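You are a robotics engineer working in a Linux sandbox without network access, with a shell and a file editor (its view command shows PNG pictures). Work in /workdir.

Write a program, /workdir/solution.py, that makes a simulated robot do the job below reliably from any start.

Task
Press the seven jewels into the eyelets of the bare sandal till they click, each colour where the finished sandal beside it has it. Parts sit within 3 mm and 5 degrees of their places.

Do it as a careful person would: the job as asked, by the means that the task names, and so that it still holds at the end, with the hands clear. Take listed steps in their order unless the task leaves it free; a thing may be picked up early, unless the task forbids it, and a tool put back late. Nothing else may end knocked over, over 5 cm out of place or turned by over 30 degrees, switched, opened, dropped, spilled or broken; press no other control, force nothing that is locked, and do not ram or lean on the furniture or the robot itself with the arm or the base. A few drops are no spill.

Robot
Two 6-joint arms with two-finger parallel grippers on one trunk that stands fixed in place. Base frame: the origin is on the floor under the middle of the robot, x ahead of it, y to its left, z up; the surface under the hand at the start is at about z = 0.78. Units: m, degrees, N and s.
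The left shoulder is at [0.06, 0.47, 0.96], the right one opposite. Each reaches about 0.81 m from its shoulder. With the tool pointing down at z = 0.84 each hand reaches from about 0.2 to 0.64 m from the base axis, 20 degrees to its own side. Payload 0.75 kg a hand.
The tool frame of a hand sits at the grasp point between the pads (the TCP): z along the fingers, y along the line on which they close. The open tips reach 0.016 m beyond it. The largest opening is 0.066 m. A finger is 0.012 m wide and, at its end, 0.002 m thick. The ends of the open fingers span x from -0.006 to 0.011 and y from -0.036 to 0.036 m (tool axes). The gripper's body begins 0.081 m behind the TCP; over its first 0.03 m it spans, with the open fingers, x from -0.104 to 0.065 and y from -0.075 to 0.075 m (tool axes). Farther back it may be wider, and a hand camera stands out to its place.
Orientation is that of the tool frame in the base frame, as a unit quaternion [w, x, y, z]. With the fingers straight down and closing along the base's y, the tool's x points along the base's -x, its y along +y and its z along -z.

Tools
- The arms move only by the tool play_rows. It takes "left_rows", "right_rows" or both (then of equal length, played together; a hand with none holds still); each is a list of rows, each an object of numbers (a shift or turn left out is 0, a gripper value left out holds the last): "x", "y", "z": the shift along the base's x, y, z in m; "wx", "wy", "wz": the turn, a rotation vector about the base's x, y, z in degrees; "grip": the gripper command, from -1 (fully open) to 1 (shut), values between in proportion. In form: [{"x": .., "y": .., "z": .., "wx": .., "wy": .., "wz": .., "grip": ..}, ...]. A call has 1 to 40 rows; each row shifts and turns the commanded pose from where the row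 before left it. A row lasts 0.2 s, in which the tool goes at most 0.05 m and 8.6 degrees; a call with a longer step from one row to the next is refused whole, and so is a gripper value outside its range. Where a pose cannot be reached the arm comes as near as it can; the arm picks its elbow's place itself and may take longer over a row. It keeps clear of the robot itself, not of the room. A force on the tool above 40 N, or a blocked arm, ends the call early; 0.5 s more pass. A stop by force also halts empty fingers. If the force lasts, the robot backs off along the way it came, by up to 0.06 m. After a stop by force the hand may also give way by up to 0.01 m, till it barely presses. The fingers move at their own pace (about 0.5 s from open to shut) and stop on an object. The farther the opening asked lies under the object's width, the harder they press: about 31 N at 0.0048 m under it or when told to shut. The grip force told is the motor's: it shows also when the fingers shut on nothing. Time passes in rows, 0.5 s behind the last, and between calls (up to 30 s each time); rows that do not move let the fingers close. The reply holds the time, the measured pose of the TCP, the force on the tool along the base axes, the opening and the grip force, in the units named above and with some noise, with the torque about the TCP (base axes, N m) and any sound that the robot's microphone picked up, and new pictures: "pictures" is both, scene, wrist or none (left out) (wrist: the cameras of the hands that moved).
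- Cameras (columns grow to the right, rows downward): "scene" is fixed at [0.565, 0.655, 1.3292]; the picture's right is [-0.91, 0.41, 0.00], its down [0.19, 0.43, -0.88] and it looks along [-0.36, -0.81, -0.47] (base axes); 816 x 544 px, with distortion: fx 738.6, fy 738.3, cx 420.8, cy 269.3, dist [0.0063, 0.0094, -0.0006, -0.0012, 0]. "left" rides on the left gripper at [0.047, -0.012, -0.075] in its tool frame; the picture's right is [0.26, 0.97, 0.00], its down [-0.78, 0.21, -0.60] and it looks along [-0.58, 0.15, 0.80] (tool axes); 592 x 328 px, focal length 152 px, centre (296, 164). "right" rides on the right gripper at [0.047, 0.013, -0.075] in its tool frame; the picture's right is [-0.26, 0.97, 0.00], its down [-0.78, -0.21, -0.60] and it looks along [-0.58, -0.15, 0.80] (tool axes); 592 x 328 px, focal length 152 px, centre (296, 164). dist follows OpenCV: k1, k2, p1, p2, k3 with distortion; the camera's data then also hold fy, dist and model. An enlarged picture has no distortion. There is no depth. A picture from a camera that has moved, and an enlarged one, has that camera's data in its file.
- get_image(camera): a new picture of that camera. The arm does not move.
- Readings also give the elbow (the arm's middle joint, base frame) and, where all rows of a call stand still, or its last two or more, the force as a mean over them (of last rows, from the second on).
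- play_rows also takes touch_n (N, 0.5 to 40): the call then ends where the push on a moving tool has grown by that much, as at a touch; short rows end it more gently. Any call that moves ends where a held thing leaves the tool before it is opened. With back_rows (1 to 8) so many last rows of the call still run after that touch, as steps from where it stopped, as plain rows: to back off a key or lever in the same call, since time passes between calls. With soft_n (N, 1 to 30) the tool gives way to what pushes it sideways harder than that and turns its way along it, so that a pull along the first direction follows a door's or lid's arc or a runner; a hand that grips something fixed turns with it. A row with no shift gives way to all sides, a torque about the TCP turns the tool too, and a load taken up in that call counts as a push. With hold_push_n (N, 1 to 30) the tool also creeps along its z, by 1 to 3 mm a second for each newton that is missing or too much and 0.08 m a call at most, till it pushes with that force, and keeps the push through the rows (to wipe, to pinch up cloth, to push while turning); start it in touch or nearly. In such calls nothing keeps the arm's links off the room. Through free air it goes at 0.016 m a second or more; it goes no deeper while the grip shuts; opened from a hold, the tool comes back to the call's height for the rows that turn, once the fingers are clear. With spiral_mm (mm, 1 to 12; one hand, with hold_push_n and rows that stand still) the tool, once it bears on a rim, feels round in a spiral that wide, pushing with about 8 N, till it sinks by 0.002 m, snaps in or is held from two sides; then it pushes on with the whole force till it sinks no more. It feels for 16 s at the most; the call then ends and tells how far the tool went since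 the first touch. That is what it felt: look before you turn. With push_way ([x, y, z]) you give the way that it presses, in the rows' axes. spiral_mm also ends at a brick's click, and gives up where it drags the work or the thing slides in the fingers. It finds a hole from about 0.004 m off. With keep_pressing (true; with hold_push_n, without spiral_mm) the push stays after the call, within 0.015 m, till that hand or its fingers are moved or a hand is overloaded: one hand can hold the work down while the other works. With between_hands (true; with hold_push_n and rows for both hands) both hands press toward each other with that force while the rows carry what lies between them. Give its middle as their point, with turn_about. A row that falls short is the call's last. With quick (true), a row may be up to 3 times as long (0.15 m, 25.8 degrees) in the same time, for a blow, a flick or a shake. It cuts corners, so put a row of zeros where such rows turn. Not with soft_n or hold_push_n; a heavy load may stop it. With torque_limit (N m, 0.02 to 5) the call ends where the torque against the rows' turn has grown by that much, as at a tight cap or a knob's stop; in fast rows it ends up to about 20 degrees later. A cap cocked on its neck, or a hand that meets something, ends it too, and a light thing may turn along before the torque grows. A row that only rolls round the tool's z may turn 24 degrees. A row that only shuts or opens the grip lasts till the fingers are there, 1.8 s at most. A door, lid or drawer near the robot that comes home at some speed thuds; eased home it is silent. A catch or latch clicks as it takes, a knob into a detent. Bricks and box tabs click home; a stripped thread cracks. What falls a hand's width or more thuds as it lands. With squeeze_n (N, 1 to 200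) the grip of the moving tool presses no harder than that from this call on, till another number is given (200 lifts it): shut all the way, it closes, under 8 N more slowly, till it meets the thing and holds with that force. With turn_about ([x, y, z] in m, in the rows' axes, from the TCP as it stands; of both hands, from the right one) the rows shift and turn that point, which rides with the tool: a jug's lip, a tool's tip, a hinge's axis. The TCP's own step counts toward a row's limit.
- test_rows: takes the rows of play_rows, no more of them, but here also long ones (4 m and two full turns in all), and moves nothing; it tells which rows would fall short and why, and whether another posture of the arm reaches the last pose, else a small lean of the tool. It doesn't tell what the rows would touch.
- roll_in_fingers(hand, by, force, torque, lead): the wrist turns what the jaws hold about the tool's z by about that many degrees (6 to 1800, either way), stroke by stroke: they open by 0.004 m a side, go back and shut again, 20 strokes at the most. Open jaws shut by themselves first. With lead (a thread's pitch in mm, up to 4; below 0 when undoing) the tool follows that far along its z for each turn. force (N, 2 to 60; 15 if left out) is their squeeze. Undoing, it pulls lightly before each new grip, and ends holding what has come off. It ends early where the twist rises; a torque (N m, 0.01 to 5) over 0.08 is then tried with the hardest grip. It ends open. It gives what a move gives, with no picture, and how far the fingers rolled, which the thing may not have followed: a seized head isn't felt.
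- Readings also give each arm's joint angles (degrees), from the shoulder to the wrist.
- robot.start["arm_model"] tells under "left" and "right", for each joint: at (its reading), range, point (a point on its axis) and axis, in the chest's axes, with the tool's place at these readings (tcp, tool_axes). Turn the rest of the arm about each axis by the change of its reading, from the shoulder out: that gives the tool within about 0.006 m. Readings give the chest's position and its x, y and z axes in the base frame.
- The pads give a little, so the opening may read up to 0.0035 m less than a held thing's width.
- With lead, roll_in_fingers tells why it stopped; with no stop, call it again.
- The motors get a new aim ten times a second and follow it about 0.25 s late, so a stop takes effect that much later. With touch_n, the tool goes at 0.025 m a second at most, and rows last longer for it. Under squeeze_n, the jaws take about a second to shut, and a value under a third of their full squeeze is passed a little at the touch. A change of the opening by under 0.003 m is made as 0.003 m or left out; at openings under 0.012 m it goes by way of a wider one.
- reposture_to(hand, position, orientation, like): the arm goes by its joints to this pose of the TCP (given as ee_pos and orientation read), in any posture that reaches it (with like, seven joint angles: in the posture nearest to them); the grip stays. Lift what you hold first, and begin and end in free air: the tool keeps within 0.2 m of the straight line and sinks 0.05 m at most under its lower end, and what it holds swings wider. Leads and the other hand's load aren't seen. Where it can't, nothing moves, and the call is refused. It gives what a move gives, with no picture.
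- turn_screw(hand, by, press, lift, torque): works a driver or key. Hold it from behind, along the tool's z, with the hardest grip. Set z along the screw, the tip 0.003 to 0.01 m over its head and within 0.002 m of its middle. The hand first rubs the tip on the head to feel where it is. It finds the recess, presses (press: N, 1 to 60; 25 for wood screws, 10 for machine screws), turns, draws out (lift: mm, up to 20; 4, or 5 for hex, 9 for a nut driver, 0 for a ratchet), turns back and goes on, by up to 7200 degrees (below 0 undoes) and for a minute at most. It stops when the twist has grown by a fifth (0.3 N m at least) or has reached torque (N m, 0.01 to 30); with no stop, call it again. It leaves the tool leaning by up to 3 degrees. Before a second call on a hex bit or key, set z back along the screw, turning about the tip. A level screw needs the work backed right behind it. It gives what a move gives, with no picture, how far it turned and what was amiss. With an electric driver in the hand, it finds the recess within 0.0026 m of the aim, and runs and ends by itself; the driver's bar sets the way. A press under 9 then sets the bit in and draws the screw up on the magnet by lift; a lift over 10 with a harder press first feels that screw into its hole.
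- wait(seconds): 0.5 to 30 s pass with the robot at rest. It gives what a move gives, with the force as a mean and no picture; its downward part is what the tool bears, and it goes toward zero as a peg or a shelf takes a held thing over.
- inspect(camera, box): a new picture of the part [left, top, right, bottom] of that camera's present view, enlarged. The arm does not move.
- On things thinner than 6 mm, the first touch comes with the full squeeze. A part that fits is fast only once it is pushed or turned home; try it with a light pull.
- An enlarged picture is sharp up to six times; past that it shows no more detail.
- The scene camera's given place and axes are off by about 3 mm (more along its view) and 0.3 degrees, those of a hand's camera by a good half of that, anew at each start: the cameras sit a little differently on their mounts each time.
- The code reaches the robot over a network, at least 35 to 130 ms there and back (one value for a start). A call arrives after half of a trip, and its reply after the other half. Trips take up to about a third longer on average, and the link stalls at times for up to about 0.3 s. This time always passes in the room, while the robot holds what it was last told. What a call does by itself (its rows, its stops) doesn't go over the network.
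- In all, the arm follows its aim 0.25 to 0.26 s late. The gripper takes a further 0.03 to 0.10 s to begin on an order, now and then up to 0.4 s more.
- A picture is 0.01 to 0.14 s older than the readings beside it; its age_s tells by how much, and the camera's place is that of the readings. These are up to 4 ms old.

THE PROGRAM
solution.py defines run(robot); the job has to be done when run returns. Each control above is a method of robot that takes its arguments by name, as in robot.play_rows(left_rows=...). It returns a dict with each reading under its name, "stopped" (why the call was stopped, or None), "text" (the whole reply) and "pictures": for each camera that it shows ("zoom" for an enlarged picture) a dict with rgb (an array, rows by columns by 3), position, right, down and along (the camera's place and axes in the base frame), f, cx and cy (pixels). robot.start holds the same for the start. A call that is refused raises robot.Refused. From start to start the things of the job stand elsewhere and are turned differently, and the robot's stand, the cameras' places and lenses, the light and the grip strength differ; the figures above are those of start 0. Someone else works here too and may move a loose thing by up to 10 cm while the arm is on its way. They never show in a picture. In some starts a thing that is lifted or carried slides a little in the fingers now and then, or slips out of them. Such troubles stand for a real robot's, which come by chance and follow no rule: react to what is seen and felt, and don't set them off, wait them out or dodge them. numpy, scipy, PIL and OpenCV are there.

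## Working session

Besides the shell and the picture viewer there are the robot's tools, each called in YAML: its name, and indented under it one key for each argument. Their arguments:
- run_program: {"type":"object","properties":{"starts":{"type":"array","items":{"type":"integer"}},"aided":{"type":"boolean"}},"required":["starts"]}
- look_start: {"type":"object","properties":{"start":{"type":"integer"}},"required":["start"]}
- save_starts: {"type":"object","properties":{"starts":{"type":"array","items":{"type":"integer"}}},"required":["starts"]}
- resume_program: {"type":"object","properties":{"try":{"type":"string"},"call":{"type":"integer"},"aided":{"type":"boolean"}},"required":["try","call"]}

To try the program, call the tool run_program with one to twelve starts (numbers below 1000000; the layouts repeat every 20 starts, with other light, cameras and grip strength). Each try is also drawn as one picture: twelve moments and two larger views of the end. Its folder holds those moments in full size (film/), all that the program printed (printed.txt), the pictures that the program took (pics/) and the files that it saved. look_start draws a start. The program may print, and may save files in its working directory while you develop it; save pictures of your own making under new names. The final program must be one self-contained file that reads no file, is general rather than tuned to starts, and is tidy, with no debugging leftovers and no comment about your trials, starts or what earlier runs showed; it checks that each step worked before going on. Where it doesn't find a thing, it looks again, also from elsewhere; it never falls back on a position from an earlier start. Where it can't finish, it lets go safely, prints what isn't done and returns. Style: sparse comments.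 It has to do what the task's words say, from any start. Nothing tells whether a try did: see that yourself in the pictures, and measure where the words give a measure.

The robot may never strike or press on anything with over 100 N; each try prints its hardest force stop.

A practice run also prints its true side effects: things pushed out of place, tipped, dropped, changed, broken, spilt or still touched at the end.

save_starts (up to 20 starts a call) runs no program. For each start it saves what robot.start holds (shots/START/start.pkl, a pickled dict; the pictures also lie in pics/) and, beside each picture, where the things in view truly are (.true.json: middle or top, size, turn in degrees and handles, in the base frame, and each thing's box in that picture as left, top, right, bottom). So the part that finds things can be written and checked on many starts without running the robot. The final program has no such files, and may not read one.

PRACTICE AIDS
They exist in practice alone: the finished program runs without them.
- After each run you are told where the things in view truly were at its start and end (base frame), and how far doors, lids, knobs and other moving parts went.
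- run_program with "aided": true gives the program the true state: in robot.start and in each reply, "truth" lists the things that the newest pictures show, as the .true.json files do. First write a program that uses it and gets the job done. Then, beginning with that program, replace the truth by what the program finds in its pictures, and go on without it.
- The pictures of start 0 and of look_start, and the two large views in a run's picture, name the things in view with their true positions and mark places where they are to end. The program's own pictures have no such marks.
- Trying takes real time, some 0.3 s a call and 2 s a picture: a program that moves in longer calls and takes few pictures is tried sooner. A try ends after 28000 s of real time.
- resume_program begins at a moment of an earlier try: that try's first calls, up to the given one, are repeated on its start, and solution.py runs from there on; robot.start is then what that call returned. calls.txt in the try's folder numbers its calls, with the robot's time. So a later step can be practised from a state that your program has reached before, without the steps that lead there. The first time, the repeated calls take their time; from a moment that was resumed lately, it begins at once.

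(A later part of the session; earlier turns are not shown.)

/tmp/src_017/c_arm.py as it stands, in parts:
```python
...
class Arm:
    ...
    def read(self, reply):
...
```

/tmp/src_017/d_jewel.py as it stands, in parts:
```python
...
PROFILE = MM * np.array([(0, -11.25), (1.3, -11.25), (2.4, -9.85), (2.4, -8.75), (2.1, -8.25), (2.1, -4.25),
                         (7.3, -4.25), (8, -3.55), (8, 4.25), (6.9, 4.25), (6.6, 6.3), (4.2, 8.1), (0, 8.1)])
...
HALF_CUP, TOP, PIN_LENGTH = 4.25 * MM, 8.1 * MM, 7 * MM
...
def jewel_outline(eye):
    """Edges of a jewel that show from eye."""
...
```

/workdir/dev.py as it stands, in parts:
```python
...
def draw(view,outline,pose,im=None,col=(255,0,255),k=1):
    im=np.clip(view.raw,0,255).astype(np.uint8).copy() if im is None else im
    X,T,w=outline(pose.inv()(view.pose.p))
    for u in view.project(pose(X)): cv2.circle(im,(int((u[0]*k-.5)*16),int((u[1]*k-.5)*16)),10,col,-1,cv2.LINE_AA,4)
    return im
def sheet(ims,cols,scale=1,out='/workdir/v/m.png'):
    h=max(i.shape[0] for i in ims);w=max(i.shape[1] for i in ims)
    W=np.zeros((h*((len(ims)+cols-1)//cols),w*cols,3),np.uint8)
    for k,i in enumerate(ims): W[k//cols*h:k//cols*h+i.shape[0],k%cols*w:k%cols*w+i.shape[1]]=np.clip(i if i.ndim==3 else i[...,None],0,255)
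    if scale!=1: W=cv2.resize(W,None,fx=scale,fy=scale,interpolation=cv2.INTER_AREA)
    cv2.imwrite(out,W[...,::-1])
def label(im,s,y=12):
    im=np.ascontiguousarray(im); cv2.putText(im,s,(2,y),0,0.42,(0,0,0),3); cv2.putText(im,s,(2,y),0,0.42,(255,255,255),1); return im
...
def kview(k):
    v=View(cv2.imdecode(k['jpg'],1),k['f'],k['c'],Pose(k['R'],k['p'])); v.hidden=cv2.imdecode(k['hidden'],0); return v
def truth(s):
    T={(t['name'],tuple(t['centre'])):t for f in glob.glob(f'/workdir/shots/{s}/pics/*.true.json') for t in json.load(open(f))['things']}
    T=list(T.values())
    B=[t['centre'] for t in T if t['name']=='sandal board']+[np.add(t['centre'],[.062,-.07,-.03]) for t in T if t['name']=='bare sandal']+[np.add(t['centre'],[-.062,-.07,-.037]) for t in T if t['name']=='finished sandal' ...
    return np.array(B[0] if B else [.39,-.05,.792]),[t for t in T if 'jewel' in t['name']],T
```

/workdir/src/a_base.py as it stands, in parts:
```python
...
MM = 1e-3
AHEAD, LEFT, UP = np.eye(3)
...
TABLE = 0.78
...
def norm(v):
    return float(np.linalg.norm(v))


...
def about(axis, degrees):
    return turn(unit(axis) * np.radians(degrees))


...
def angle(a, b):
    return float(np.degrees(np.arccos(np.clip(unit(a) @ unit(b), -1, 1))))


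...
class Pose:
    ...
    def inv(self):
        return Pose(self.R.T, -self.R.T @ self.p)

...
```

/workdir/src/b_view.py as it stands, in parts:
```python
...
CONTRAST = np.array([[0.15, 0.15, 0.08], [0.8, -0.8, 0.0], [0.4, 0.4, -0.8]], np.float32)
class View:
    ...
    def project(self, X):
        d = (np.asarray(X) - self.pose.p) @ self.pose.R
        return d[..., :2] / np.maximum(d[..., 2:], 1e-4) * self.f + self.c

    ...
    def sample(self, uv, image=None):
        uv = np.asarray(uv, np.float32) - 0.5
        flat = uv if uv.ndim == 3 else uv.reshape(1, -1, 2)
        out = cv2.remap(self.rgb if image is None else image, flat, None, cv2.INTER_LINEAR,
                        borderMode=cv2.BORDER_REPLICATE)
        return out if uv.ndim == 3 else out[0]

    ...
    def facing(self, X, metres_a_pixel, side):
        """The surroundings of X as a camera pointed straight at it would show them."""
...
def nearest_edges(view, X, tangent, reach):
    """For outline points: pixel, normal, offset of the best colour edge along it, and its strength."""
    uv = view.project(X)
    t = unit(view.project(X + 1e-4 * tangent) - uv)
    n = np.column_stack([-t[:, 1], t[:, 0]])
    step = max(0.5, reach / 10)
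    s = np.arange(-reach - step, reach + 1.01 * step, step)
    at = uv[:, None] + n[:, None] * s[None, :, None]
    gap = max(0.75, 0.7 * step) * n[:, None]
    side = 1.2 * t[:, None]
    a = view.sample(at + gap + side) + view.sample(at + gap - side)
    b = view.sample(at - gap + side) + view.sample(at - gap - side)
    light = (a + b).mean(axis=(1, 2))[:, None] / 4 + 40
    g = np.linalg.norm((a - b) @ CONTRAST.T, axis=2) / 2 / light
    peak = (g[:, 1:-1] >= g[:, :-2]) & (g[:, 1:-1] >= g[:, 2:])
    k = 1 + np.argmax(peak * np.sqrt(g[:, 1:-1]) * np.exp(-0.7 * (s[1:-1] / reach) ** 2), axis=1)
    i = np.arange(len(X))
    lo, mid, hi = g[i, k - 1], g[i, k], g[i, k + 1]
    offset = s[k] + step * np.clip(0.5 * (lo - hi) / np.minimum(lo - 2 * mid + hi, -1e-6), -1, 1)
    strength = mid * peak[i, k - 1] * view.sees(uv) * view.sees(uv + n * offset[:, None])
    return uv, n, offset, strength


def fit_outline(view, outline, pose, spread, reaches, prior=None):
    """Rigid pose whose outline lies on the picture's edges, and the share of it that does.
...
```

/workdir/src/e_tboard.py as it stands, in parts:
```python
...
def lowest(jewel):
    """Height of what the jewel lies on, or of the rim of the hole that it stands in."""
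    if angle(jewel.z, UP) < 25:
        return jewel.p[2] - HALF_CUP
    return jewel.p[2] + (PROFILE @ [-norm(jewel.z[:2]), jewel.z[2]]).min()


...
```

```bash
cd /workdir && cat x/dbg.py x/lib.py ds.py je.py dev.py sm.py ctx.py fv.py
```

```text
import time,traceback,pickle,sys
_LOGF=[]
ROB=[None]
def P(*a):
    r=ROB[0]; _LOGF.append('%4d %6.1f '%(r.n,r.t)+' '.join(str(x) for x in a))
def wrap(obj,name,after=None,before=None):
    f=getattr(obj,name) if not isinstance(obj,dict) else obj[name]
    def g(*a,**k):
        if before: before(*a,**k)
        try: r=f(*a,**k)
        except Failed as e:
            if name in('step',): P('FAILED',e)
            raise
        if after: after(r,*a,**k)
        return r
    if isinstance(obj,dict): obj[name]=g
    else: setattr(obj,name,g)
def mm(v): return np.round(np.asarray(v)*1e3,1)
G=globals(); SURVEY=[False]; KEEP=[]
def keep(kind,view,**k):
    KEEP.append(dict(kind=kind,n=_N[0],jpg=cv2.imencode('.jpg',np.asarray(view.raw,np.uint8),[1,96])[1],f=view.f,c=view.c,R=view.pose.R,p=view.pose.p,hidden=cv2.imencode('.png',view.hidden)[1],**k))
def _fj(J,view,place,within,axis=None,cone=180):
    if view.depth(place)>0.23:
        if J: P('    spot',mm(place),round(J.score,2),'tilt %.0f'%angle(J.pose.z,UP))
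        return
    if J is None: P('  n%d no jewel'%_N[0]); note(view,[],'none'); return
    loc=view.tool.inv()*J.pose
    P('  n%d jewel s%.2f fit%.2f'%(_N[0],J.score,J.fit),'at',mm(J.pose.p),'tilt %.0f'%angle(J.pose.z,UP),'local',mm(loc.p),loc.z,'tone',None if J.tone is None else np.round(J.tone))
    keep('jewel',view,place=place,within=within,axis=axis,cone=cone,JR=J.pose.R,Jp=J.pose.p,score=J.score)
    note(view,[(jewel_outline,J.pose)],'s%.2f'%J.score)
wrap(G,'find_jewel',_fj)
def _fs(r,view,guess,filled,within,lean):
    P('  n%d strap s%.2f'%(_N[0],r[1]),mm(r[0].p),np.degrees(turn_of(r[0].R)),''.join('x' if f else 'o' for f in filled))
    keep('strap',view,gR=guess.R,gp=guess.p,filled=list(filled),within=within,lean=lean,SR=r[0].R,Sp=r[0].p,score=r[1])
    note(view,[(lambda e:joined(strap_parts(filled,e)),r[0])],'strap %.2f'%r[1])
wrap(G,'fit_strap',_fs)
wrap(G,'fit_parts',lambda r,view,parts,guess,*a:P('  calib',round(r[1],2),mm((guess.inv()*r[0]).p)) if parts.func is finger_parts else None)
def _js(r,view,place,*a): P('  n%d survey'%_N[0],mm(place)); keep('survey',view,place=place); note(view,[(lambda e:circle(0,.012,20),Pose(np.eye(3),p)) for p in r],'survey')
wrap(G,'jewel_spots',_js)
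def _sg(r,view,place,*a): P('  n%d guesses'%_N[0],mm(place),[(mm(g.p),round(toe_ahead(view,g),2)) for g in r]); keep('wide',view,place=place); note(view,[(lambda e:joined(strap_parts(NONE_SET,e)),g) for g in r],'wide')
wrap(G,'strap_guesses',_sg)
wrap(G,'bare_eyelets',lambda r,*a:P('  bare',''.join('o' if b else 'x' for b in r)))
def _fb(r,view,guess,*a):
    P('  n%d board s%.2f'%(_N[0],r[1]),mm(r[0].p),np.degrees(turn_of(r[0].R))); note(view,[(lambda e:BOARD_LINES,r[0])],'board %.2f'%r[1])
wrap(G,'fit_board',_fb)
wrap(G,'cup_gap',lambda r,l:P('  gap %.1f'%(r*1e3)) if sys._getframe(2).f_code.co_name=='snug_up' else None)
wrap(G,'support',lambda r,*a,**k:P('  support %.2f'%r) if k else None)
def _pg(r,hand,jewel,parts,blocks,*a):
    if sys._getframe(3).f_code.co_name=='pick' and len(r)>1: P('  plan cost %.0f tight %.0f'%(r[0],tightness(r[1],r[2].opening,blocks)),'walls',[(round(float(b.beside(jewel.p))*1e3),round((b.pose.p[2]-jewel.p[2])*1e3)) for b in blocks if b.beside(jewel.p)<.03])
wrap(G,'plan_grasp',_pg)
_J0=Jewel.__init__
def _ji(s,*a,**k):
    _J0(s,*a,**k)
    if sys._getframe(1).f_code.co_name=='review': P('   seat fit %.2f tilt %.0f'%(s.fit,angle(s.pose.z,a[1].z)),mm(a[1].inv()(s.pose.p)))
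Jewel.__init__=_ji
wrap(Job,'review',lambda r,s:P('  filled',''.join('C' if c else 'x' if f else 'o' for f,c in zip(s.filled,s.clicked))))
wrap(G,'stone_tones',lambda r,*a:P('  tones',np.round(r).astype(int).tolist()))
wrap(G,'free_spot',lambda r,*a:P('  spot',mm(r)))
wrap(G,'plan_laying',lambda r,h,*a:P('  laying cost %.0f'%r[0],*(['tooltilt %.0f jeweltilt %.0f'%(angle(r[1].z,-UP),angle((r[1]*h.held).z,UP))] if len(r)>1 else [])))
for n in('step','study_sandals','fetch','pick','lay','hand_over','set_jewel','press_with_tips','seek_strap','back_off','review','pull_out','finish'):
    if hasattr(Job,n): wrap(Job,n,before=(lambda n:lambda *a:P(n.upper(),*[x.side for x in a if isinstance(x,Hand)]) if n!='step' else None)(n))
wrap(Job,'eyelets_like',lambda r,s,t:P('  eyelet',[int(k) for k in r],np.array([norm(chroma(t)-chroma(o)) for o in s.tones])))
wrap(Job,'close_in',lambda r,s,k,l,h,w:P('  offset h%.0f'%(h*1e3),mm(s.strap.inv()((s.left.pose*(s.left.held or l)).p)-EYELETS[k]-SEAT),'F',s.left.force,'held',s.left.held and mm(s.left.held.p)))
wrap(Hand,'take',before=lambda h,j,g,R:P(' take',h.side,g.part,g.pitch,'open %.0f'%(g.opening*1e3),'tilt %.0f'%angle(R[:,2],-UP),'want',mm(g.local.p),'q',np.round(np.degrees(h.chain.posture(g.tool(j,R)))) if h.chain.posture(g.tool(j,R)) is not None else None))
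wrap(Grasp,'misfit',lambda r,*a:P('  misfit %.2f'%r))
wrap(Arm,'play',lambda r,h,poses,grip=None,rest=0,**o:P('  ',h.side,'grip',grip,o,'w %.1f'%(h.width*1e3),'F',h.force,mm(h.pose.p)) if grip==1 or 'hold_push_n' in o else None)
wrap(Arm,'move',lambda r,h,goal,*a,**k:P('  !! far off',h.side,mm(h.pose.to(goal)[:3]),'F',h.force) if norm(h.pose.to(goal)[:3])>0.012 else None)
class Spy:
    def __init__(s,robot): s._r=robot; s.n=0; s.t=0
    def __getattr__(s,name):
        f=getattr(s._r,name)
        if name in('start','Refused'): return f
        def g(**k):
            r=f(**k); s.n+=1; s.t=r.get('time',s.t)
            odd={a:b for a,b in r.items() if a=='heard' or 'reach' in a or (a=='stopped' and b)}
            if odd: P('  !!',name,odd)
            return r
        return g
def run(robot):
    robot=ROB[0]=Spy(robot); t=time.process_time(); job=Job(robot)
    try: job.work()
    except Exception: P(traceback.format_exc()); print(traceback.format_exc()[-600:])
    finally:
        open('log.txt','w').write('\n'.join(_LOGF)); pickle.dump(KEEP,open('keep.pkl','wb'))
        print('fails',sum('FAILED' in l for l in _LOGF),'clicked',sum(job.clicked),'filled',sum(job.filled),'cpu %.0f'%(time.process_time()-t))
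import pickle,os
np.set_printoptions(precision=2,suppress=True,linewidth=200)
DOWN_=np.diag([-1.,1,-1])
LOG=[];_N=[0]
def save(): pickle.dump(LOG,open('log.pkl','wb'))
def note(view,items,text):
    im=np.ascontiguousarray(np.clip(view.raw,0,255).astype(np.uint8)).copy()
    for outline,pose in items:
        X,T,w=outline(pose.inv()(view.pose.p))
        for u in view.project(pose(X)): cv2.circle(im,(int((u[0]-.5)*16),int((u[1]-.5)*16)),9,(255,0,255),-1,cv2.LINE_AA,4)
    im[cv2.morphologyEx(view.hidden,cv2.MORPH_GRADIENT,np.ones((2,2)))>0]=(0,255,255)
    text='%d %s'%(_N[0],text)
    cv2.putText(im,text,(2,14),0,0.5,(0,0,0),3); cv2.putText(im,text,(2,14),0,0.5,(255,255,255),1)
    cv2.imwrite('n%03d.jpg'%_N[0],im[...,::-1],[1,90]); _N[0]+=1
def show(tag,h,r):
    extra={k:v for k,v in r.items() if not k.startswith(('left_','right_','chest','text','time','pictures','truth','stopped'))}
    print(tag,h.side,h.pose.p*1e3,'w',h.width,r[h.side+'_finger_force'],'F',h.force,r['stopped'],extra)
class Spy:
    def __init__(s,robot): s._r=robot; s.n=0; s.t=0; s.last=robot.start
    def __getattr__(s,name):
        f=getattr(s._r,name)
        if name in('start','Refused'): return f
        def g(**k):
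            r=f(**k); s.n+=1; s.t=r.get('time',s.t); s.last=r
            odd={a:b for a,b in r.items() if a=='heard' or 'reach' in a or (a=='stopped' and b)}
            if odd: print('   !!',s.n,name,odd)
            return r
        return g
exec(open('dev.py').read())
import re
D=[]
for d in sorted(glob.glob('/workdir/runs/018_*')):
    K={k['n']:k for k in pickle.load(open(d+'/keep.pkl','rb')) if k['kind']=='jewel'}; cur='';last=None
    for l in open(d+'/log.txt'):
        m=re.match(r'\s*\d+\s+[\d.]+ ([A-Z_]{3,})',l)
        if m: cur=m[1]
        m=re.search(r' n(\d+) jewel.*local \[(.*?)\]',l)
        if m:
            k=K[int(m[1])]; k['step']=cur; k['run']=d.split('start')[1]; k['local']=np.array(m[2].split(),float); D.append(k)
pickle.dump(D,open('/tmp/ds.pkl','wb'))
import collections; print(collections.Counter(k['step'] for k in D))
exec(open('dev.py').read())
import multiprocessing as mp
D=pickle.load(open('/tmp/ds.pkl','rb'))
S=[k for k in D if k['step']=='PICK' and k['Jp'][2]<.83][::int(sys.argv[1])]
old=len(sys.argv)>2
def one(k):
    if old: return k['JR'],k['Jp'],k['score'],0
    cv2.setNumThreads(1); t=time.process_time()
    J=find_jewel(kview(k),k['place'],k['within'],k['axis'],k['cone'],resting=True)
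    return J.pose.R,J.pose.p,J.score,time.process_time()-t
with mp.Pool(2) as p: R=p.map(one,S)
rows=[]
for k,(Rm,p,s,t) in zip(S,R):
    j=Pose(Rm,p); tilt=angle(j.z,UP); st=min((0,50,90,122,144,180),key=lambda a:abs(a-tilt))
    low=lowest(Pose(about(LEFT,st),p)) if st else p[2]-HALF_CUP
    rows.append((int(k['run']),k['local'][2],st,tilt-st,(low-TABLE)*1e3,s,t))
A=np.array(rows); pickle.dump((S,R,A),open('/tmp/je.pkl','wb'))
for name,sel in(('far',A[:,1]>75),('mid',(A[:,1]<75)&(A[:,1]>36)),('near',A[:,1]<36)):
    for nm,s2 in(('lying',A[:,2]==90),('up',A[:,2]==0),('down',A[:,2]>100)):
        a=A[sel&s2]
        if not len(a): continue
        e=a[:,4]-np.clip(np.round(a[:,4]/12),0,2)*12
        print('%-4s %-5s n%3d  dz p10/50/90 %5.1f %5.1f %5.1f  |dz|>3.5: %2.0f%%  |dtilt| p50/90 %4.1f %4.1f  score p10/50 %.2f %.2f <.52: %d'%(name,nm,len(a),*np.percentile(e,[10,50,90]),100*np.mean(abs(e)>3.5),*np.percentile(abs(a[:,3]),[50,90]),*np.percentile(a[:,5],[10,50]),(a[:,5]<.52).sum()))
print('t',A[:,6].mean())
import glob,pickle,sys
for _f in sorted(glob.glob('/workdir/src/*.py')): exec(compile(open(_f).read(),_f,'exec'))
np.set_printoptions(precision=2,suppress=True,linewidth=200)
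def qm(q): return Rotation.from_quat([q[1],q[2],q[3],q[0]]).as_matrix()
def mkview(p,pose=None): return View(p['rgb'],p['f'],(p['cx'],p['cy']),pose or pose_of_picture(p))
def draw(view,outline,pose,im=None,col=(255,0,255),k=1):
    im=np.clip(view.raw,0,255).astype(np.uint8).copy() if im is None else im
    X,T,w=outline(pose.inv()(view.pose.p))
    for u in view.project(pose(X)): cv2.circle(im,(int((u[0]*k-.5)*16),int((u[1]*k-.5)*16)),10,col,-1,cv2.LINE_AA,4)
    return im
def sheet(ims,cols,scale=1,out='/workdir/v/m.png'):
    h=max(i.shape[0] for i in ims);w=max(i.shape[1] for i in ims)
    W=np.zeros((h*((len(ims)+cols-1)//cols),w*cols,3),np.uint8)
    for k,i in enumerate(ims): W[k//cols*h:k//cols*h+i.shape[0],k%cols*w:k%cols*w+i.shape[1]]=np.clip(i if i.ndim==3 else i[...,None],0,255)
    if scale!=1: W=cv2.resize(W,None,fx=scale,fy=scale,interpolation=cv2.INTER_AREA)
    cv2.imwrite(out,W[...,::-1])
def label(im,s,y=12):
    im=np.ascontiguousarray(im); cv2.putText(im,s,(2,y),0,0.42,(0,0,0),3); cv2.putText(im,s,(2,y),0,0.42,(255,255,255),1); return im
import json,time
def kview(k):
    v=View(cv2.imdecode(k['jpg'],1),k['f'],k['c'],Pose(k['R'],k['p'])); v.hidden=cv2.imdecode(k['hidden'],0); return v
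def truth(s):
    T={(t['name'],tuple(t['centre'])):t for f in glob.glob(f'/workdir/shots/{s}/pics/*.true.json') for t in json.load(open(f))['things']}
    T=list(T.values())
    B=[t['centre'] for t in T if t['name']=='sandal board']+[np.add(t['centre'],[.062,-.07,-.03]) for t in T if t['name']=='bare sandal']+[np.add(t['centre'],[-.062,-.07,-.037]) for t in T if t['name']=='finished sandal']
    return np.array(B[0] if B else [.39,-.05,.792]),[t for t in T if 'jewel' in t['name']],T
import sys,glob,re,collections
tot=collections.Counter(); steps=collections.Counter()
for d in sorted(glob.glob(f'/workdir/runs/{sys.argv[1]}_*'),key=lambda d:int(d.split('start')[1])):
    cur='';take='';s=d.split('start')[1]
    for l in open(d+'/log.txt'):
        m=re.match(r'\s*\d+\s+[\d.]+ ([A-Z_]{3,})',l)
        if m and m[1] not in('FAILED','BACK_OFF','SEEK_STRAP'): cur=m[1]; take=''; steps[cur]+=1
        if ' take ' in l: w=l.split(); take=w[3][0]+':'+w[4]+('' if cur!='PICK' else ('<70' if abs(int(w[5]))<70 else '>125' if abs(int(w[5]))>125 else '')); steps[cur+' '+take]+=1
        if 'FAILED' in l: tot[(cur+' '+take,re.sub(r'\(.*','',l.split('FAILED')[1].strip())[:40],s)]+=1
K=collections.defaultdict(list)
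for (a,b,s),n in tot.items(): K[(a,b)].append(f'{s}x{n}' if n>1 else s)
for k in sorted(K): print(k[0],'|',k[1],'|',' '.join(K[k]))
print(dict(steps))
import sys,re
# ctx.py RUN PATTERN [nth] [lines before] : log context
L=[l for l in open(f'/workdir/runs/{sys.argv[1]}/log.txt').read().split('\n') if '    spot' not in l]
I=[i for i,l in enumerate(L) if re.search(sys.argv[2],l)]
nb=int(sys.argv[4]) if len(sys.argv)>4 else 8; na=int(sys.argv[5]) if len(sys.argv)>5 else 0
for n in (sys.argv[3].split(',') if len(sys.argv)>3 else ['0']):
    if int(n)>=len(I): continue
    i=I[int(n)]; print('--',sys.argv[1])
    for l in L[max(0,i-nb):i+1+na]: print(re.sub(r'\s+',' ',re.sub(r" tone .*|, 'push_way[^}]*| fit\d\.\d\d|jewel (?=s)",'',l[:4]+l[11:]))[:150])
exec(open('/workdir/dev.py').read())
import re
# fv.py RUN STEP MSG [per run] [skip] [back]: the last jewel picture(s) before such failures
run,step,msg=sys.argv[1:4]; per=int(sys.argv[4]) if len(sys.argv)>4 else 1; skip=int(sys.argv[5]) if len(sys.argv)>5 else 0; back=[int(b) for b in sys.argv[6].split(',')] if len(sys.argv)>6 else [1]
ims=[]
for d in sorted(glob.glob(f'/workdir/runs/{run}*'),key=lambda d:int(d.split('start')[1])):
    cur='';ns=[];got=[]
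    for l in open(d+'/log.txt'):
        m=re.match(r'\s*\d+\s+[\d.]+ ([A-Z_]{3,})',l)
        if m and m[1] not in('FAILED','BACK_OFF','SEEK_STRAP'): cur=m[1]
        if ' take ' in l: w=l.split(); cur=cur.split()[0]+' '+w[3][0]+':'+w[4]+' '+w[5]
        m=re.search(r' n(\d+) (jewel|strap|no jewel)',l)
        if m: ns.append(int(m[1]))
        if 'FAILED' in l and re.search(step,cur) and msg in l: got.append([ns[-b] for b in back])
    for g in got[skip:skip+per]:
        for n in g:
            im=cv2.imread(d+'/n%03d.jpg'%n)[:,96:496,::-1]; ims.append(label(im,'start'+d.split('start')[1]+' n%d'%n,320))
ims=ims[:15]; sheet(ims,min(5,len(ims)) if len(back)!=2 else 4,0.66); print(len(ims))
```

```bash
cd /workdir && ls /tmp/ds.pkl && python3 je.py 3 old && cat > jv.py <<'EOF'
exec(open('dev.py').read())
# jv.py EXPR [n] [skip]: show fits from /tmp/je.pkl selected by EXPR over (run,z,st,dt,low,e,s)
S,R,A=pickle.load(open('/tmp/je.pkl','rb'))
n=int(sys.argv[2]) if len(sys.argv)>2 else 24; skip=int(sys.argv[3]) if len(sys.argv)>3 else 0
I=[i for i,(run,z,st,dt,low,s,t) in enumerate(A[:,:7]) if eval(sys.argv[1],dict(run=run,z=z,st=st,dt=dt,low=low,s=s,e=low-np.clip(round(low/12),0,2)*12,i=i))]
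print(len(I)); I=I[skip:]; I=I[::max(1,len(I)//n)][:n]; ims=[]
for i in I:
    v=kview(S[i]); j=Pose(R[i][0],R[i][1]); near=v.facing(j.p,0.19e-3,180); near.raw=near.rgb
    im=draw(near,jewel_outline,j); a=A[i]
    ims.append(label(label(im,'%d r%d z%.0f t%.0f'%(i,a[0],a[1],a[2]+a[3])),'low%.0f s%.2f'%(a[4],a[5]),175))
sheet(ims,6)
EOF
python3 jv.py "st==90 and abs(e)>4" 24
```

```text
/tmp/ds.pkl
far  lying n 88  dz p10/50/90 -18.3 -10.1  -2.2  |dz|>3.5: 89%  |dtilt| p50/90  2.1  6.3  score p10/50 0.75 0.81 <.52: 1
far  up    n 16  dz p10/50/90  -3.3   2.0   5.5  |dz|>3.5: 50%  |dtilt| p50/90  8.7 16.3  score p10/50 -0.10 0.42 <.52: 12
far  down  n 16  dz p10/50/90 -16.2  -4.7  -1.0  |dz|>3.5: 75%  |dtilt| p50/90  6.1 10.8  score p10/50 0.77 0.83 <.52: 0
mid  lying n 74  dz p10/50/90 -10.0  -3.6   0.2  |dz|>3.5: 54%  |dtilt| p50/90  2.1  5.2  score p10/50 0.65 0.73 <.52: 3
mid  up    n  7  dz p10/50/90  -1.6  -0.7   4.0  |dz|>3.5: 14%  |dtilt| p50/90  2.3  5.6  score p10/50 0.82 0.89 <.52: 0
mid  down  n 20  dz p10/50/90  -6.0  -2.5   1.4  |dz|>3.5: 40%  |dtilt| p50/90  3.7 12.5  score p10/50 0.61 0.82 <.52: 1
near lying n221  dz p10/50/90  -6.7  -1.2   1.1  |dz|>3.5: 29%  |dtilt| p50/90  1.7  5.2  score p10/50 0.65 0.81 <.52: 4
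near up    n  9  dz p10/50/90  -1.7   0.4   1.7  |dz|>3.5:  0%  |dtilt| p50/90  2.7  5.2  score p10/50 0.74 0.80 <.52: 0
near down  n 43  dz p10/50/90  -5.4  -1.5   3.3  |dz|>3.5: 37%  |dtilt| p50/90  3.1 14.3  score p10/50 0.58 0.84 <.52: 2
t 0.0
165
```

View /workdir/v/m.png

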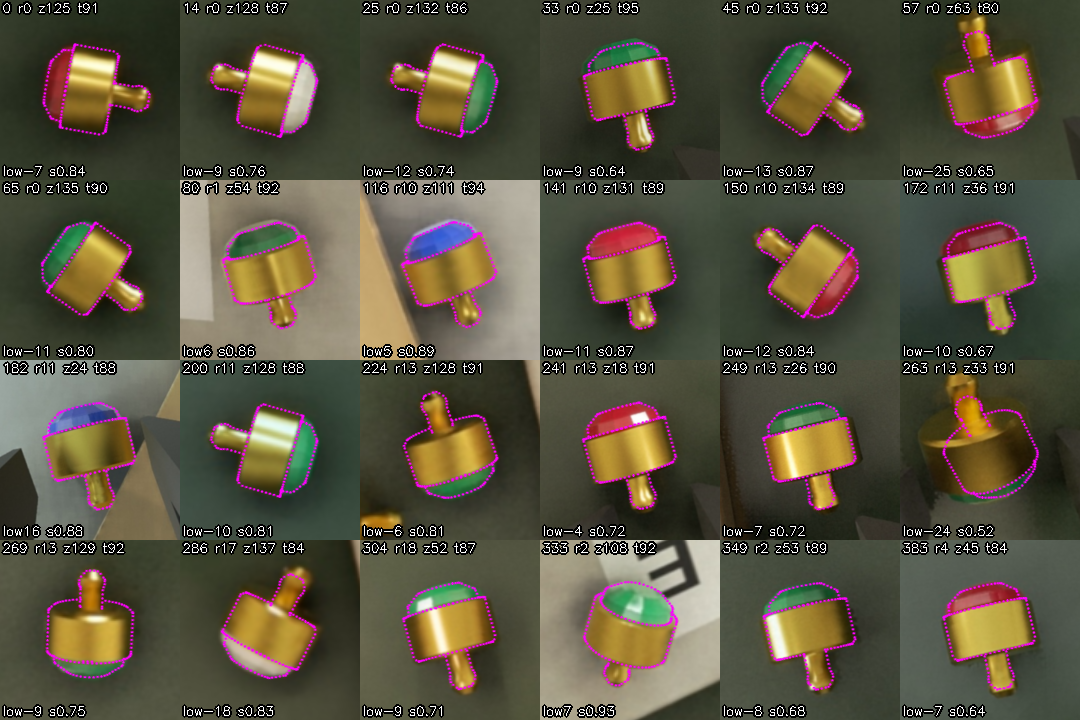

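```bash
cd /workdir && cat > t.py <<'EOF'
exec(open('dev.py').read())
S,R,A=pickle.load(open('/tmp/je.pkl','rb'))
ims=[]
for i in (0,57,172,263,286,349):
    v=kview(S[i]); j=Pose(R[i][0],R[i][1]); near=v.facing(j.p,0.19e-3,180); near.raw=near.rgb
    L=np.log(near.rgb+6)
    ims+=[np.clip(near.rgb/255,0,1)**0.5*255, (L[...,0]-L[...,2])*120+60,(L[...,0]-L[...,1])*300+128,(L[...,1]-L[...,2])*140+60,(L[...,2]-2)*70,(L.mean(2)-2)*70]
sheet(ims,6)
EOF
python3 t.py
```

```text
(no output)
```

View /workdir/v/m.png

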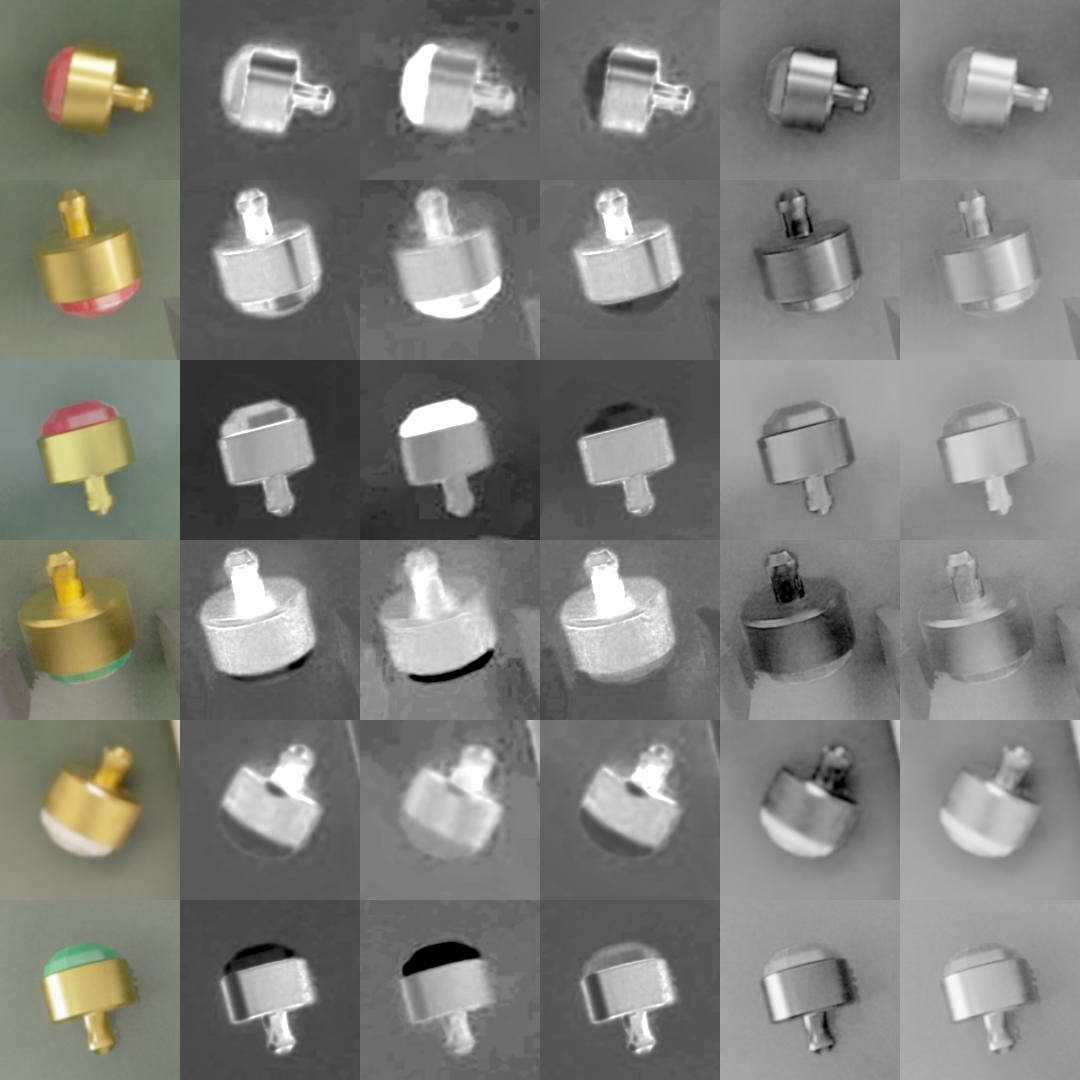

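```bash
cd /workdir && cp -r src /tmp/src_018 && python3 - <<'EOF'
import re
s=open('src/b_view.py').read()
s=s.replace('''    light = (a + b).mean(axis=(1, 2))[:, None] / 4 + 40
    g = np.linalg.norm((a - b) @ CONTRAST.T, axis=2) / 2 / light
''','''    light = (a + b).mean(axis=(1, 2))[:, None] / 4 + 40
    g = np.linalg.norm((a - b) @ CONTRAST.T, axis=2) / 2 / light
    if hasattr(view, "tones"):
        a = view.sample(at + gap + side, view.tones) + view.sample(at + gap - side, view.tones)
        b = view.sample(at - gap + side, view.tones) + view.sample(at - gap - side, view.tones)
        g = np.linalg.norm(a - b, axis=2) / 2
''')
open('src/b_view.py','w').write(s)
EOF
cat > jx.py <<'EOF'
exec(open('dev.py').read())
import multiprocessing as mp
D=pickle.load(open('/tmp/ds.pkl','rb'))
S=[k for k in D if k['step']=='PICK' and k['Jp'][2]<.83 and k['score']>.55][::3]
def fit(k,c,wl,wr,wb):
    view=kview(k); guess=Pose(k['JR'],k['Jp'])
    pixel = max(norm(guess.p - view.pose.p) / view.f, 0.2 * MM)
    near = view.facing(guess.p, pixel, 2 * int(0.02 / pixel))
    if c: near.tones=(np.log(near.rgb+c)@np.array([[wl,wl,wl*.5],[wr,-wr,0],[wb*.4,wb*.6,-wb]]).T).astype(np.float32)
    reaches = [max(2.0, r * MM / pixel) for r in (1.8, 1.4, 1.0, 0.8, 0.6, 0.4, 0.4)]
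    return fit_outline(near, jewel_outline, guess, [.02]*3+[.5]*3, reaches)
def one(a):
    cv2.setNumThreads(1); return fit(*a)
for par in eval(sys.argv[1]):
    with mp.Pool(2) as p: R=p.map(one,[(k,*par) for k in S])
    rows=[]
    for k,(j,s) in zip(S,R):
        tilt=angle(j.z,UP); st=min((0,50,90,122,144,180),key=lambda a:abs(a-tilt))
        low=lowest(Pose(about(LEFT,st),j.p)) if st else j.p[2]-HALF_CUP
        rows.append((int(k['run']),k['local'][2],st,tilt-st,(low-TABLE)*1e3,s,0))
    A=np.array(rows); pickle.dump((S,[(j.R,j.p,s,0) for j,s in R],A),open('/tmp/je.pkl','wb'))
    out=str(par)
    for name,sel in(('far',A[:,1]>75),('mid',(A[:,1]<75)&(A[:,1]>36)),('near',A[:,1]<36)):
        a=A[sel&(A[:,2]==90)]; e=a[:,4]-np.clip(np.round(a[:,4]/12),0,2)*12
        out+=' | %s %5.1f %5.1f %5.1f s%.2f'%(name,*np.percentile(e,[10,50,90]),np.median(a[:,5]))
    print(out)
EOF
time python3 jx.py "[(0,0,0,0),(6,.1,.6,.6),(6,.04,.6,.6),(15,.1,.6,.6),(15,.04,.6,.6),(15,.02,.8,.6),(30,.04,.8,.8),(15,.04,1,.4)]"
```

```text
(0, 0, 0, 0) | far -20.2 -11.7  -3.9 s0.79 | mid -11.3  -3.9   0.1 s0.75 | near  -6.2  -1.7   0.6 s0.79
(6, 0.1, 0.6, 0.6) | far -10.3  -5.5   1.4 s0.84 | mid  -8.6  -3.0   3.2 s0.81 | near  -3.5  -1.3   0.2 s0.84
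(6, 0.04, 0.6, 0.6) | far -10.5  -5.1   1.6 s0.84 | mid  -8.8  -2.8   4.1 s0.80 | near  -3.8  -1.7   0.2 s0.82
(15, 0.1, 0.6, 0.6) | far -10.9  -5.6   2.0 s0.85 | mid  -8.8  -3.2   0.9 s0.82 | near  -3.4  -1.3   0.3 s0.84
(15, 0.04, 0.6, 0.6) | far -10.6  -5.4   1.4 s0.84 | mid  -8.6  -2.9   2.1 s0.80 | near  -3.7  -1.5   0.3 s0.83
(15, 0.02, 0.8, 0.6) | far -10.7  -5.5   1.5 s0.84 | mid  -7.2  -3.0   2.3 s0.80 | near  -3.8  -1.5   0.3 s0.82
(30, 0.04, 0.8, 0.8) | far -11.1  -5.7   2.2 s0.84 | mid  -7.2  -3.2   0.5 s0.80 | near  -3.5  -1.4   0.4 s0.83
(15, 0.04, 1, 0.4) | far -10.6  -5.6   1.6 s0.84 | mid  -9.0  -3.1   1.9 s0.80 | near  -3.6  -1.5   0.4 s0.81
real	0m41.135s
user	1m12.686s
sys	0m6.210s
```

```bash
cd /workdir && python3 jx.py "[(15,.08,.6,.6)]" && python3 - <<'EOF'
import pickle,numpy as np
S,R,A=pickle.load(open('/tmp/je.pkl','rb'))
np.set_printoptions(precision=0,suppress=True,linewidth=200)
for r in sorted(set(A[:,0])):
    for name,sel in(('far',A[:,1]>75),('mid',(A[:,1]<75)&(A[:,1]>36)),('near',A[:,1]<36)):
        a=A[sel&(A[:,2]==90)&(A[:,0]==r)]; print(int(r),name,np.sort(a[:,4])[::max(1,len(a)//10)],end=' ')
    print()
EOF
python3 jv.py "st==90 and abs(e)>4" 24
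```

```text
(15, 0.08, 0.6, 0.6) | far -10.9  -5.3   2.2 s0.84 | mid  -8.5  -3.3   1.4 s0.81 | near  -3.4  -1.4   0.3 s0.84
0 far [-10. -10. -10.  -9.  -9.  -9.  -9.  -8.  -7.  -6.  -5.  -5.  -4.  -4.  -4.  -3.   0.   2.   5.] 0 mid [-20. -17. -11.  -7.  -5.  -5.  -5.  -4.  -4.  -4.  -4.  -3.  -3.  -1.  -1.   1.   7.  13.] 0 near [-5. -3. -3. -2. -1. -1. -1. -0. -0. -0.  0. 10.] 
1 far [-10.   0.] 1 mid [5. 6.] 1 near [-2. -1. -1.  6.  9. 11.] 
2 far [-8. -7. -5. -5. -5. -5. -4. -4. -3. -3. -3.  3.] 2 mid [-10.  -5.  -4.  -4.  -0.   5.] 2 near [-3. -2. -2. -1. -1. -0. -0.  0.  0.  9. 10.] 
4 far [-12. -11. -11. -11. -11.  -9.  -9.  -5.] 4 mid [-5. -5. -4. -3. -1. -0.  5.  6.] 4 near [-6. -5. -3. -2. -1. -0.  0.  8.  9. 12. 13.] 
6 far [-7.  2.  2.  2.  5.] 6 mid [6. 9. 9.] 6 near [-1. -0.  9.  9.  9. 10. 10. 11. 11. 12.] 
7 far [-10.  -4.  -3.   1.   4.] 7 mid [-2. -2. -2.  9. 10.] 7 near [-3. -2. -1. -1. -1. -1. -1. -0. -0. -0.  9. 10. 10. 10. 10. 12. 13.] 
8 far [-5. -3.] 8 mid [7.] 8 near [-2. -1.  1.  2.  9. 11.] 
10 far [-8. -8. -6. -4. -3.  5.] 10 mid [-10.  -9.  -3.  -2.  -2.  -1.  -1.   5.   7.] 10 near [-3. -3. -2. -2. -1. -1. -1. -1. -1. -1. -0.  0.  0.  1.  9.  9. 10. 10. 10.] 
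11 far [-12.  -9.  -6.  -2.   7.   8.] 11 mid [-8. -6. -2. -1. -0. 11.] 11 near [-5. -5. -4. -3. -3. -2. -2. -1. -1.  0.  1.  1. 10. 15.] 
13 far [-36. -24. -20. -12. -11.  -9.  -8.  -7.  -5.] 13 mid [-49. -25.  -6.  -4.  -4.  -4.  -3.  -3.  -2.  -1.   6.  13.] 13 near [-8. -3. -2. -2. -1. -1. -1. -1. -1. -1.  0. 11.] 
17 far [-3.  1.] 17 mid [-4.  8. 10.] 17 near [-3. -3. -2. -2. -0.  8.  9. 10. 11.] 
18 far [-6. -5.  2.  2.  5.] 18 mid [-0.  2.  2.] 18 near [-4. -4. -4. -3. -3. -2. -2. -2. -2.  0.  0.  6.  9.  9.  9.] 
101
```

View /workdir/v/m.png

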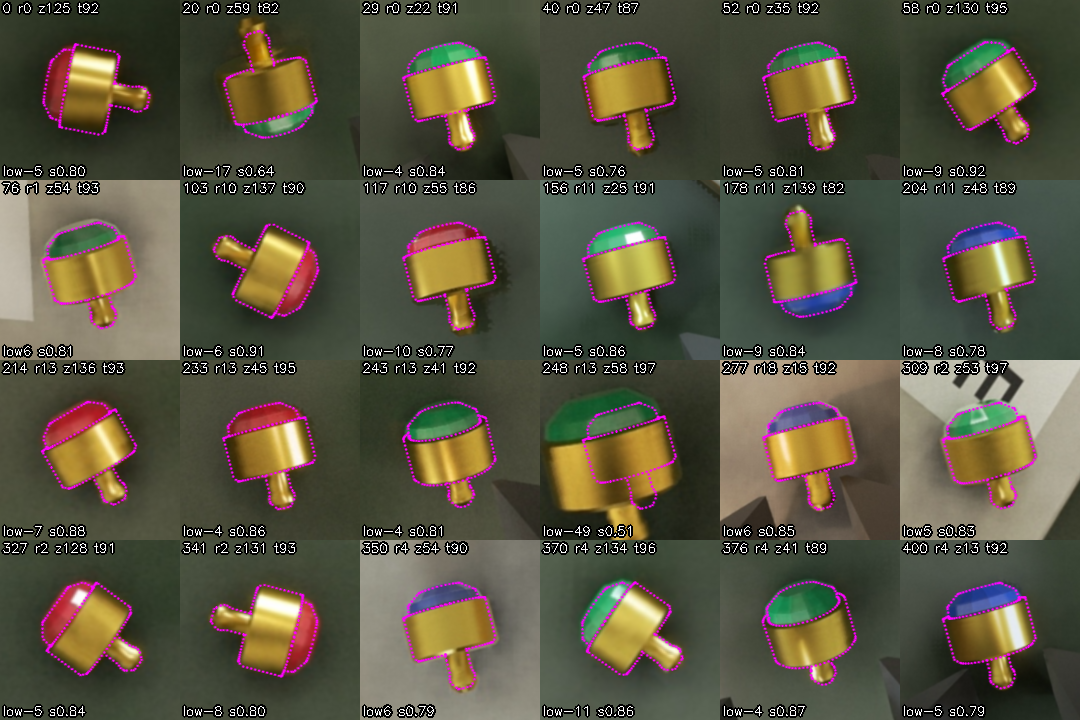

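```bash
cd /workdir && python3 - <<'EOF'
exec(open('dev.py').read())
for s in (0,3):
    B,J,T=truth(s)
    for t in J[:8]: print({k:v for k,v in t.items() if k!='box'})
EOF
cat of.py; python3 of.py 018 3 | head -20
```

```text
{'name': 'red jewel', 'centre': [0.352, -0.156, 0.788], 'size': [0.016, 0.016, 0.019], 'yaw': -116.0, 'tilt': 90, 'foot_top_z': [0.78, 0.796]}
{'name': 'white jewel', 'centre': [0.409, -0.002, 0.8], 'size': [0.016, 0.016, 0.019], 'yaw': 77.0, 'tilt': 90, 'foot_top_z': [0.791, 0.809]}
{'name': 'white jewel', 'centre': [0.447, -0.125, 0.8], 'size': [0.016, 0.016, 0.019], 'yaw': 158.0, 'tilt': 90, 'foot_top_z': [0.791, 0.809]}
{'name': 'green jewel', 'centre': [0.399, -0.143, 0.788], 'size': [0.016, 0.016, 0.019], 'yaw': -50.0, 'tilt': 90, 'foot_top_z': [0.78, 0.796]}
{'name': 'green jewel', 'centre': [0.525, -0.057, 0.8], 'size': [0.016, 0.016, 0.019], 'yaw': 44.0, 'tilt': 90, 'foot_top_z': [0.791, 0.809]}
{'name': 'blue jewel', 'centre': [0.303, -0.055, 0.787], 'size': [0.016, 0.016, 0.019], 'yaw': -9.0, 'tilt': 50, 'foot_top_z': [0.774, 0.801]}
{'name': 'blue jewel', 'centre': [0.44, -0.043, 0.807], 'size': [0.016, 0.016, 0.019], 'yaw': -90.0, 'tilt': 0, 'foot_top_z': [0.797, 0.816]}
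{'name': 'red jewel', 'centre': [0.306, -0.288, 0.788], 'size': [0.016, 0.016, 0.019], 'yaw': -114.0, 'tilt': 90, 'foot_top_z': [0.78, 0.796]}
{'name': 'white jewel', 'centre': [0.29, -0.14, 0.8], 'size': [0.016, 0.016, 0.019], 'yaw': -38.0, 'tilt': 90, 'foot_top_z': [0.792, 0.808]}
{'name': 'white jewel', 'centre': [0.414, -0.356, 0.788], 'size': [0.016, 0.016, 0.019], 'yaw': -92.0, 'tilt': 90, 'foot_top_z': [0.779, 0.797]}
{'name': 'green jewel', 'centre': [0.31, -0.237, 0.807], 'size': [0.016, 0.016, 0.019], 'yaw': -90.0, 'tilt': 0, 'foot_top_z': [0.797, 0.816]}
{'name': 'green jewel', 'centre': [0.385, -0.318, 0.788], 'size': [0.016, 0.016, 0.019], 'yaw': 101.0, 'tilt': 90, 'foot_top_z': [0.78, 0.796]}
{'name': 'blue jewel', 'centre': [0.357, -0.154, 0.8], 'size': [0.016, 0.016, 0.019], 'yaw': -71.0, 'tilt': 90, 'foot_top_z': [0.792, 0.808]}
{'name': 'blue jewel', 'centre': [0.39, -0.193, 0.807], 'size': [0.016, 0.016, 0.019], 'yaw': -90.0, 'tilt': 0, 'foot_top_z': [0.797, 0.816]}
import sys,glob,re,numpy as np
for d in sorted(glob.glob(f'/workdir/runs/{sys.argv[1]}_*'),key=lambda d:int(d.split('start')[1])):
    out=[];cur=[]
    for l in open(d+'/log.txt'):
        if 'SET_JEWEL' in l or 'PRESS_W' in l: cur=[]; out.append(cur)
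        m=re.search(r'offset h(\d+) \[(.*?)\]',l)
        if m: v=np.array(m[2].split(),float); cur.append('%.1f,%.1f'%tuple(v[:2])+('/%.0f'%v[2] if int(m[1])<9 else ''))
        if "'snap'" in l: cur.append('S')
        if 'hold_push' in l and ' left ' in l: cur.append('p')
    print(d.split('start')[1],' | '.join(' '.join(c[-int(sys.argv[2]):]) for c in out if c))
0 0.5,0.0/2 S p | -0.3,-0.5/2 S p | 0.3,-0.6/1 S p | 0.4,0.2/1 S p
1 1.1,-0.3/2 S p | 0.3,-0.3/2 S p | 0.4,-0.6/1 S p | 0.6,0.1/-0 S p | -0.9,-0.4/2 S p | 0.1,0.4/1 S p | 1.2,-0.3/3 S p
2 1.3,0.1/-0 S p | 0.2,-0.3/1 p p | 0.1,-0.0/4 S p | -0.1,0.1/0 S p | 0.2,0.3/1 S p | 0.1,0.3/1 p p | -0.4,1.1/3 S p
4 0.8,0.1/1 S p | 1.1,-0.6/1 S p | 0.2,0.3/0 S p | 1.1,0.1/0 S p | 0.2,0.0/1 S p | -0.0,-0.4/0 S p | 0.6,0.4/0 S p
6 1.7,-0.6 -0.1,-2.5 0.2,-1.7/5 | 0.0,0.1/-0 S p | -0.2,-1.7/4 S p | 1.1,-2.5 -0.5,-1.3 0.5,-1.7/5 | -1.1,-0.3 -0.8,0.1 -0.5,-0.3 | 0.2,-0.7/1 S p | -0.4,-0.4/1 S p | -0.8,0.6 -0.1,-0.4 0.7,-1.5/5 | 1.4,-0.7/4 S p | S p S
7 -0.0,0.0/1 S p | 0.2,0.2/1 S p | 0.8,-0.6/1 S p | 0.7,-0.8/1 S p | 0.5,-0.1/0 S p | 0.4,0.2/-1 S p | -0.4,0.1/0 S p
8 1.0,-0.4/1 S p
10 0.3,0.0/0 S p | 0.4,0.1/1 S p | 0.1,0.5/2 S p | 0.1,0.3/1 S p | 0.6,-0.1/1 S p | 0.1,-0.4/0 S p | -0.2,-0.0/1 S p
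11 -1.7,0.1 3.3,-0.9 3.8,-1.2/6 | -0.0,-0.0/1 S p | 2.5,-1.5 2.4,-2.0 0.1,-1.7/5 | 0.5,-0.4/0 S p | -0.0,0.2/1 S p | 1.6,0.1/-2 S p | 0.2,-0.1/2 S p | 0.0,-0.2/1 S p
13 1.0,0.0/1 S p | 0.6,-0.5/1 S p | 0.9,0.8/0 S p | 0.2,0.3/1 S p | 0.3,-0.5/1 S p | 0.4,0.4/2 S p | 0.7,-0.2/2 S p
17 0.8,0.1/0 S p | p S p | 0.4,-0.6/1 S p
18 0.9,-0.1/0 S p | 1.4,-0.2/-1 S p | 0.2,-0.6/1 S p | 0.4,0.3/1 S p | 1.1,-0.1/1 S p | 0.7,-0.1/0 S p | 0.8,0.3/1 S p
```

```bash
cd /workdir && cat > t.py <<'EOF'
exec(open('dev.py').read())
import collections
S,R,A=pickle.load(open('/tmp/je.pkl','rb'))
acc=collections.defaultdict(list)
for k,r,a in zip(S,R,A):
    if a[1]>60 or a[5]<.8 or a[2]!=90: continue
    view=kview(k); j=Pose(r[0],r[1]); pixel=.2e-3
    near=view.facing(j.p,pixel,200)
    near.tones=(np.log(near.rgb+15)@np.array([[.08,.08,.04],[.6,-.6,0],[.24,.36,-.6]]).T).astype(np.float32)
    X,T,w=jewel_outline(j.inv()(view.pose.p))
    uv,n,off,st=nearest_edges(near,j(X),T@j.R.T,3)
    rad=np.hypot(X[:,0],X[:,1]); dr=((near.project(j(X+1e-4*np.c_[X[:,:2]/rad[:,None],0*rad]))-uv)*n).sum(1)*2; dz=((near.project(j(X+[0,0,1e-4]))-uv)*n).sum(1)*2
    for x,r_,t,a_,b_,o,s in zip(X,rad,T,dr,dz,off,st):
        if s<.06: continue
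        if abs(t[2])<1e-6: key=('ring',round(r_*1e3,1),round(x[2]*1e3,2))
        else: key=('line',int(np.searchsorted(PROFILE[:,1],x[2])),)
        acc[key].append((a_,b_,o*.2,a[0]))
for key in sorted(acc):
    v=np.array(acc[key]); 
    for nm,c in (('r',0),('z',1)):
        sel=abs(v[:,c])>.8
        if sel.sum()>30: print(key,nm,sel.sum(),np.percentile(v[sel,2]/v[sel,c],[25,50,75]))
EOF
python3 t.py
```

```text
('line', 2) r 56 [0.01 0.07 0.17]
('line', 3) r 786 [-0.04  0.02  0.07]
('line', 4) r 349 [-0.14 -0.05  0.03]
('line', 5) r 1270 [-0.1  -0.02  0.05]
('line', 8) r 4316 [-0.09 -0.03  0.01]
('line', 10) r 1167 [-0.02  0.18  0.32]
('line', 11) z 1675 [-0.16 -0.05  0.03]
('ring', np.float64(1.3), np.float64(-11.25)) z 694 [-0.18 -0.04  0.09]
('ring', np.float64(2.1), np.float64(-8.25)) r 87 [-0.02  0.04  0.12]
('ring', np.float64(2.1), np.float64(-4.25)) z 32 [-0.18  0.01  0.08]
('ring', np.float64(2.4), np.float64(-9.85)) r 268 [-0.03  0.03  0.1 ]
('ring', np.float64(2.4), np.float64(-8.75)) r 157 [-0.19 -0.1  -0.03]
('ring', np.float64(4.2), np.float64(8.1)) z 2698 [0.   0.08 0.17]
('ring', np.float64(6.6), np.float64(6.3)) r 414 [-0.13 -0.01  0.09]
('ring', np.float64(6.9), np.float64(4.25)) r 910 [-0.01  0.12  0.26]
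('ring', np.float64(6.9), np.float64(4.25)) z 3380 [-0.02  0.01  0.05]
('ring', np.float64(7.3), np.float64(-4.25)) z 3992 [-0.06 -0.01  0.05]
('ring', np.float64(8.0), np.float64(-3.55)) r 847 [-0.11 -0.06 -0.01]
('ring', np.float64(8.0), np.float64(4.25)) r 607 [-0.12 -0.04  0.03]
('ring', np.float64(8.0), np.float64(4.25)) z 2550 [-0.22 -0.05  0.01]
```

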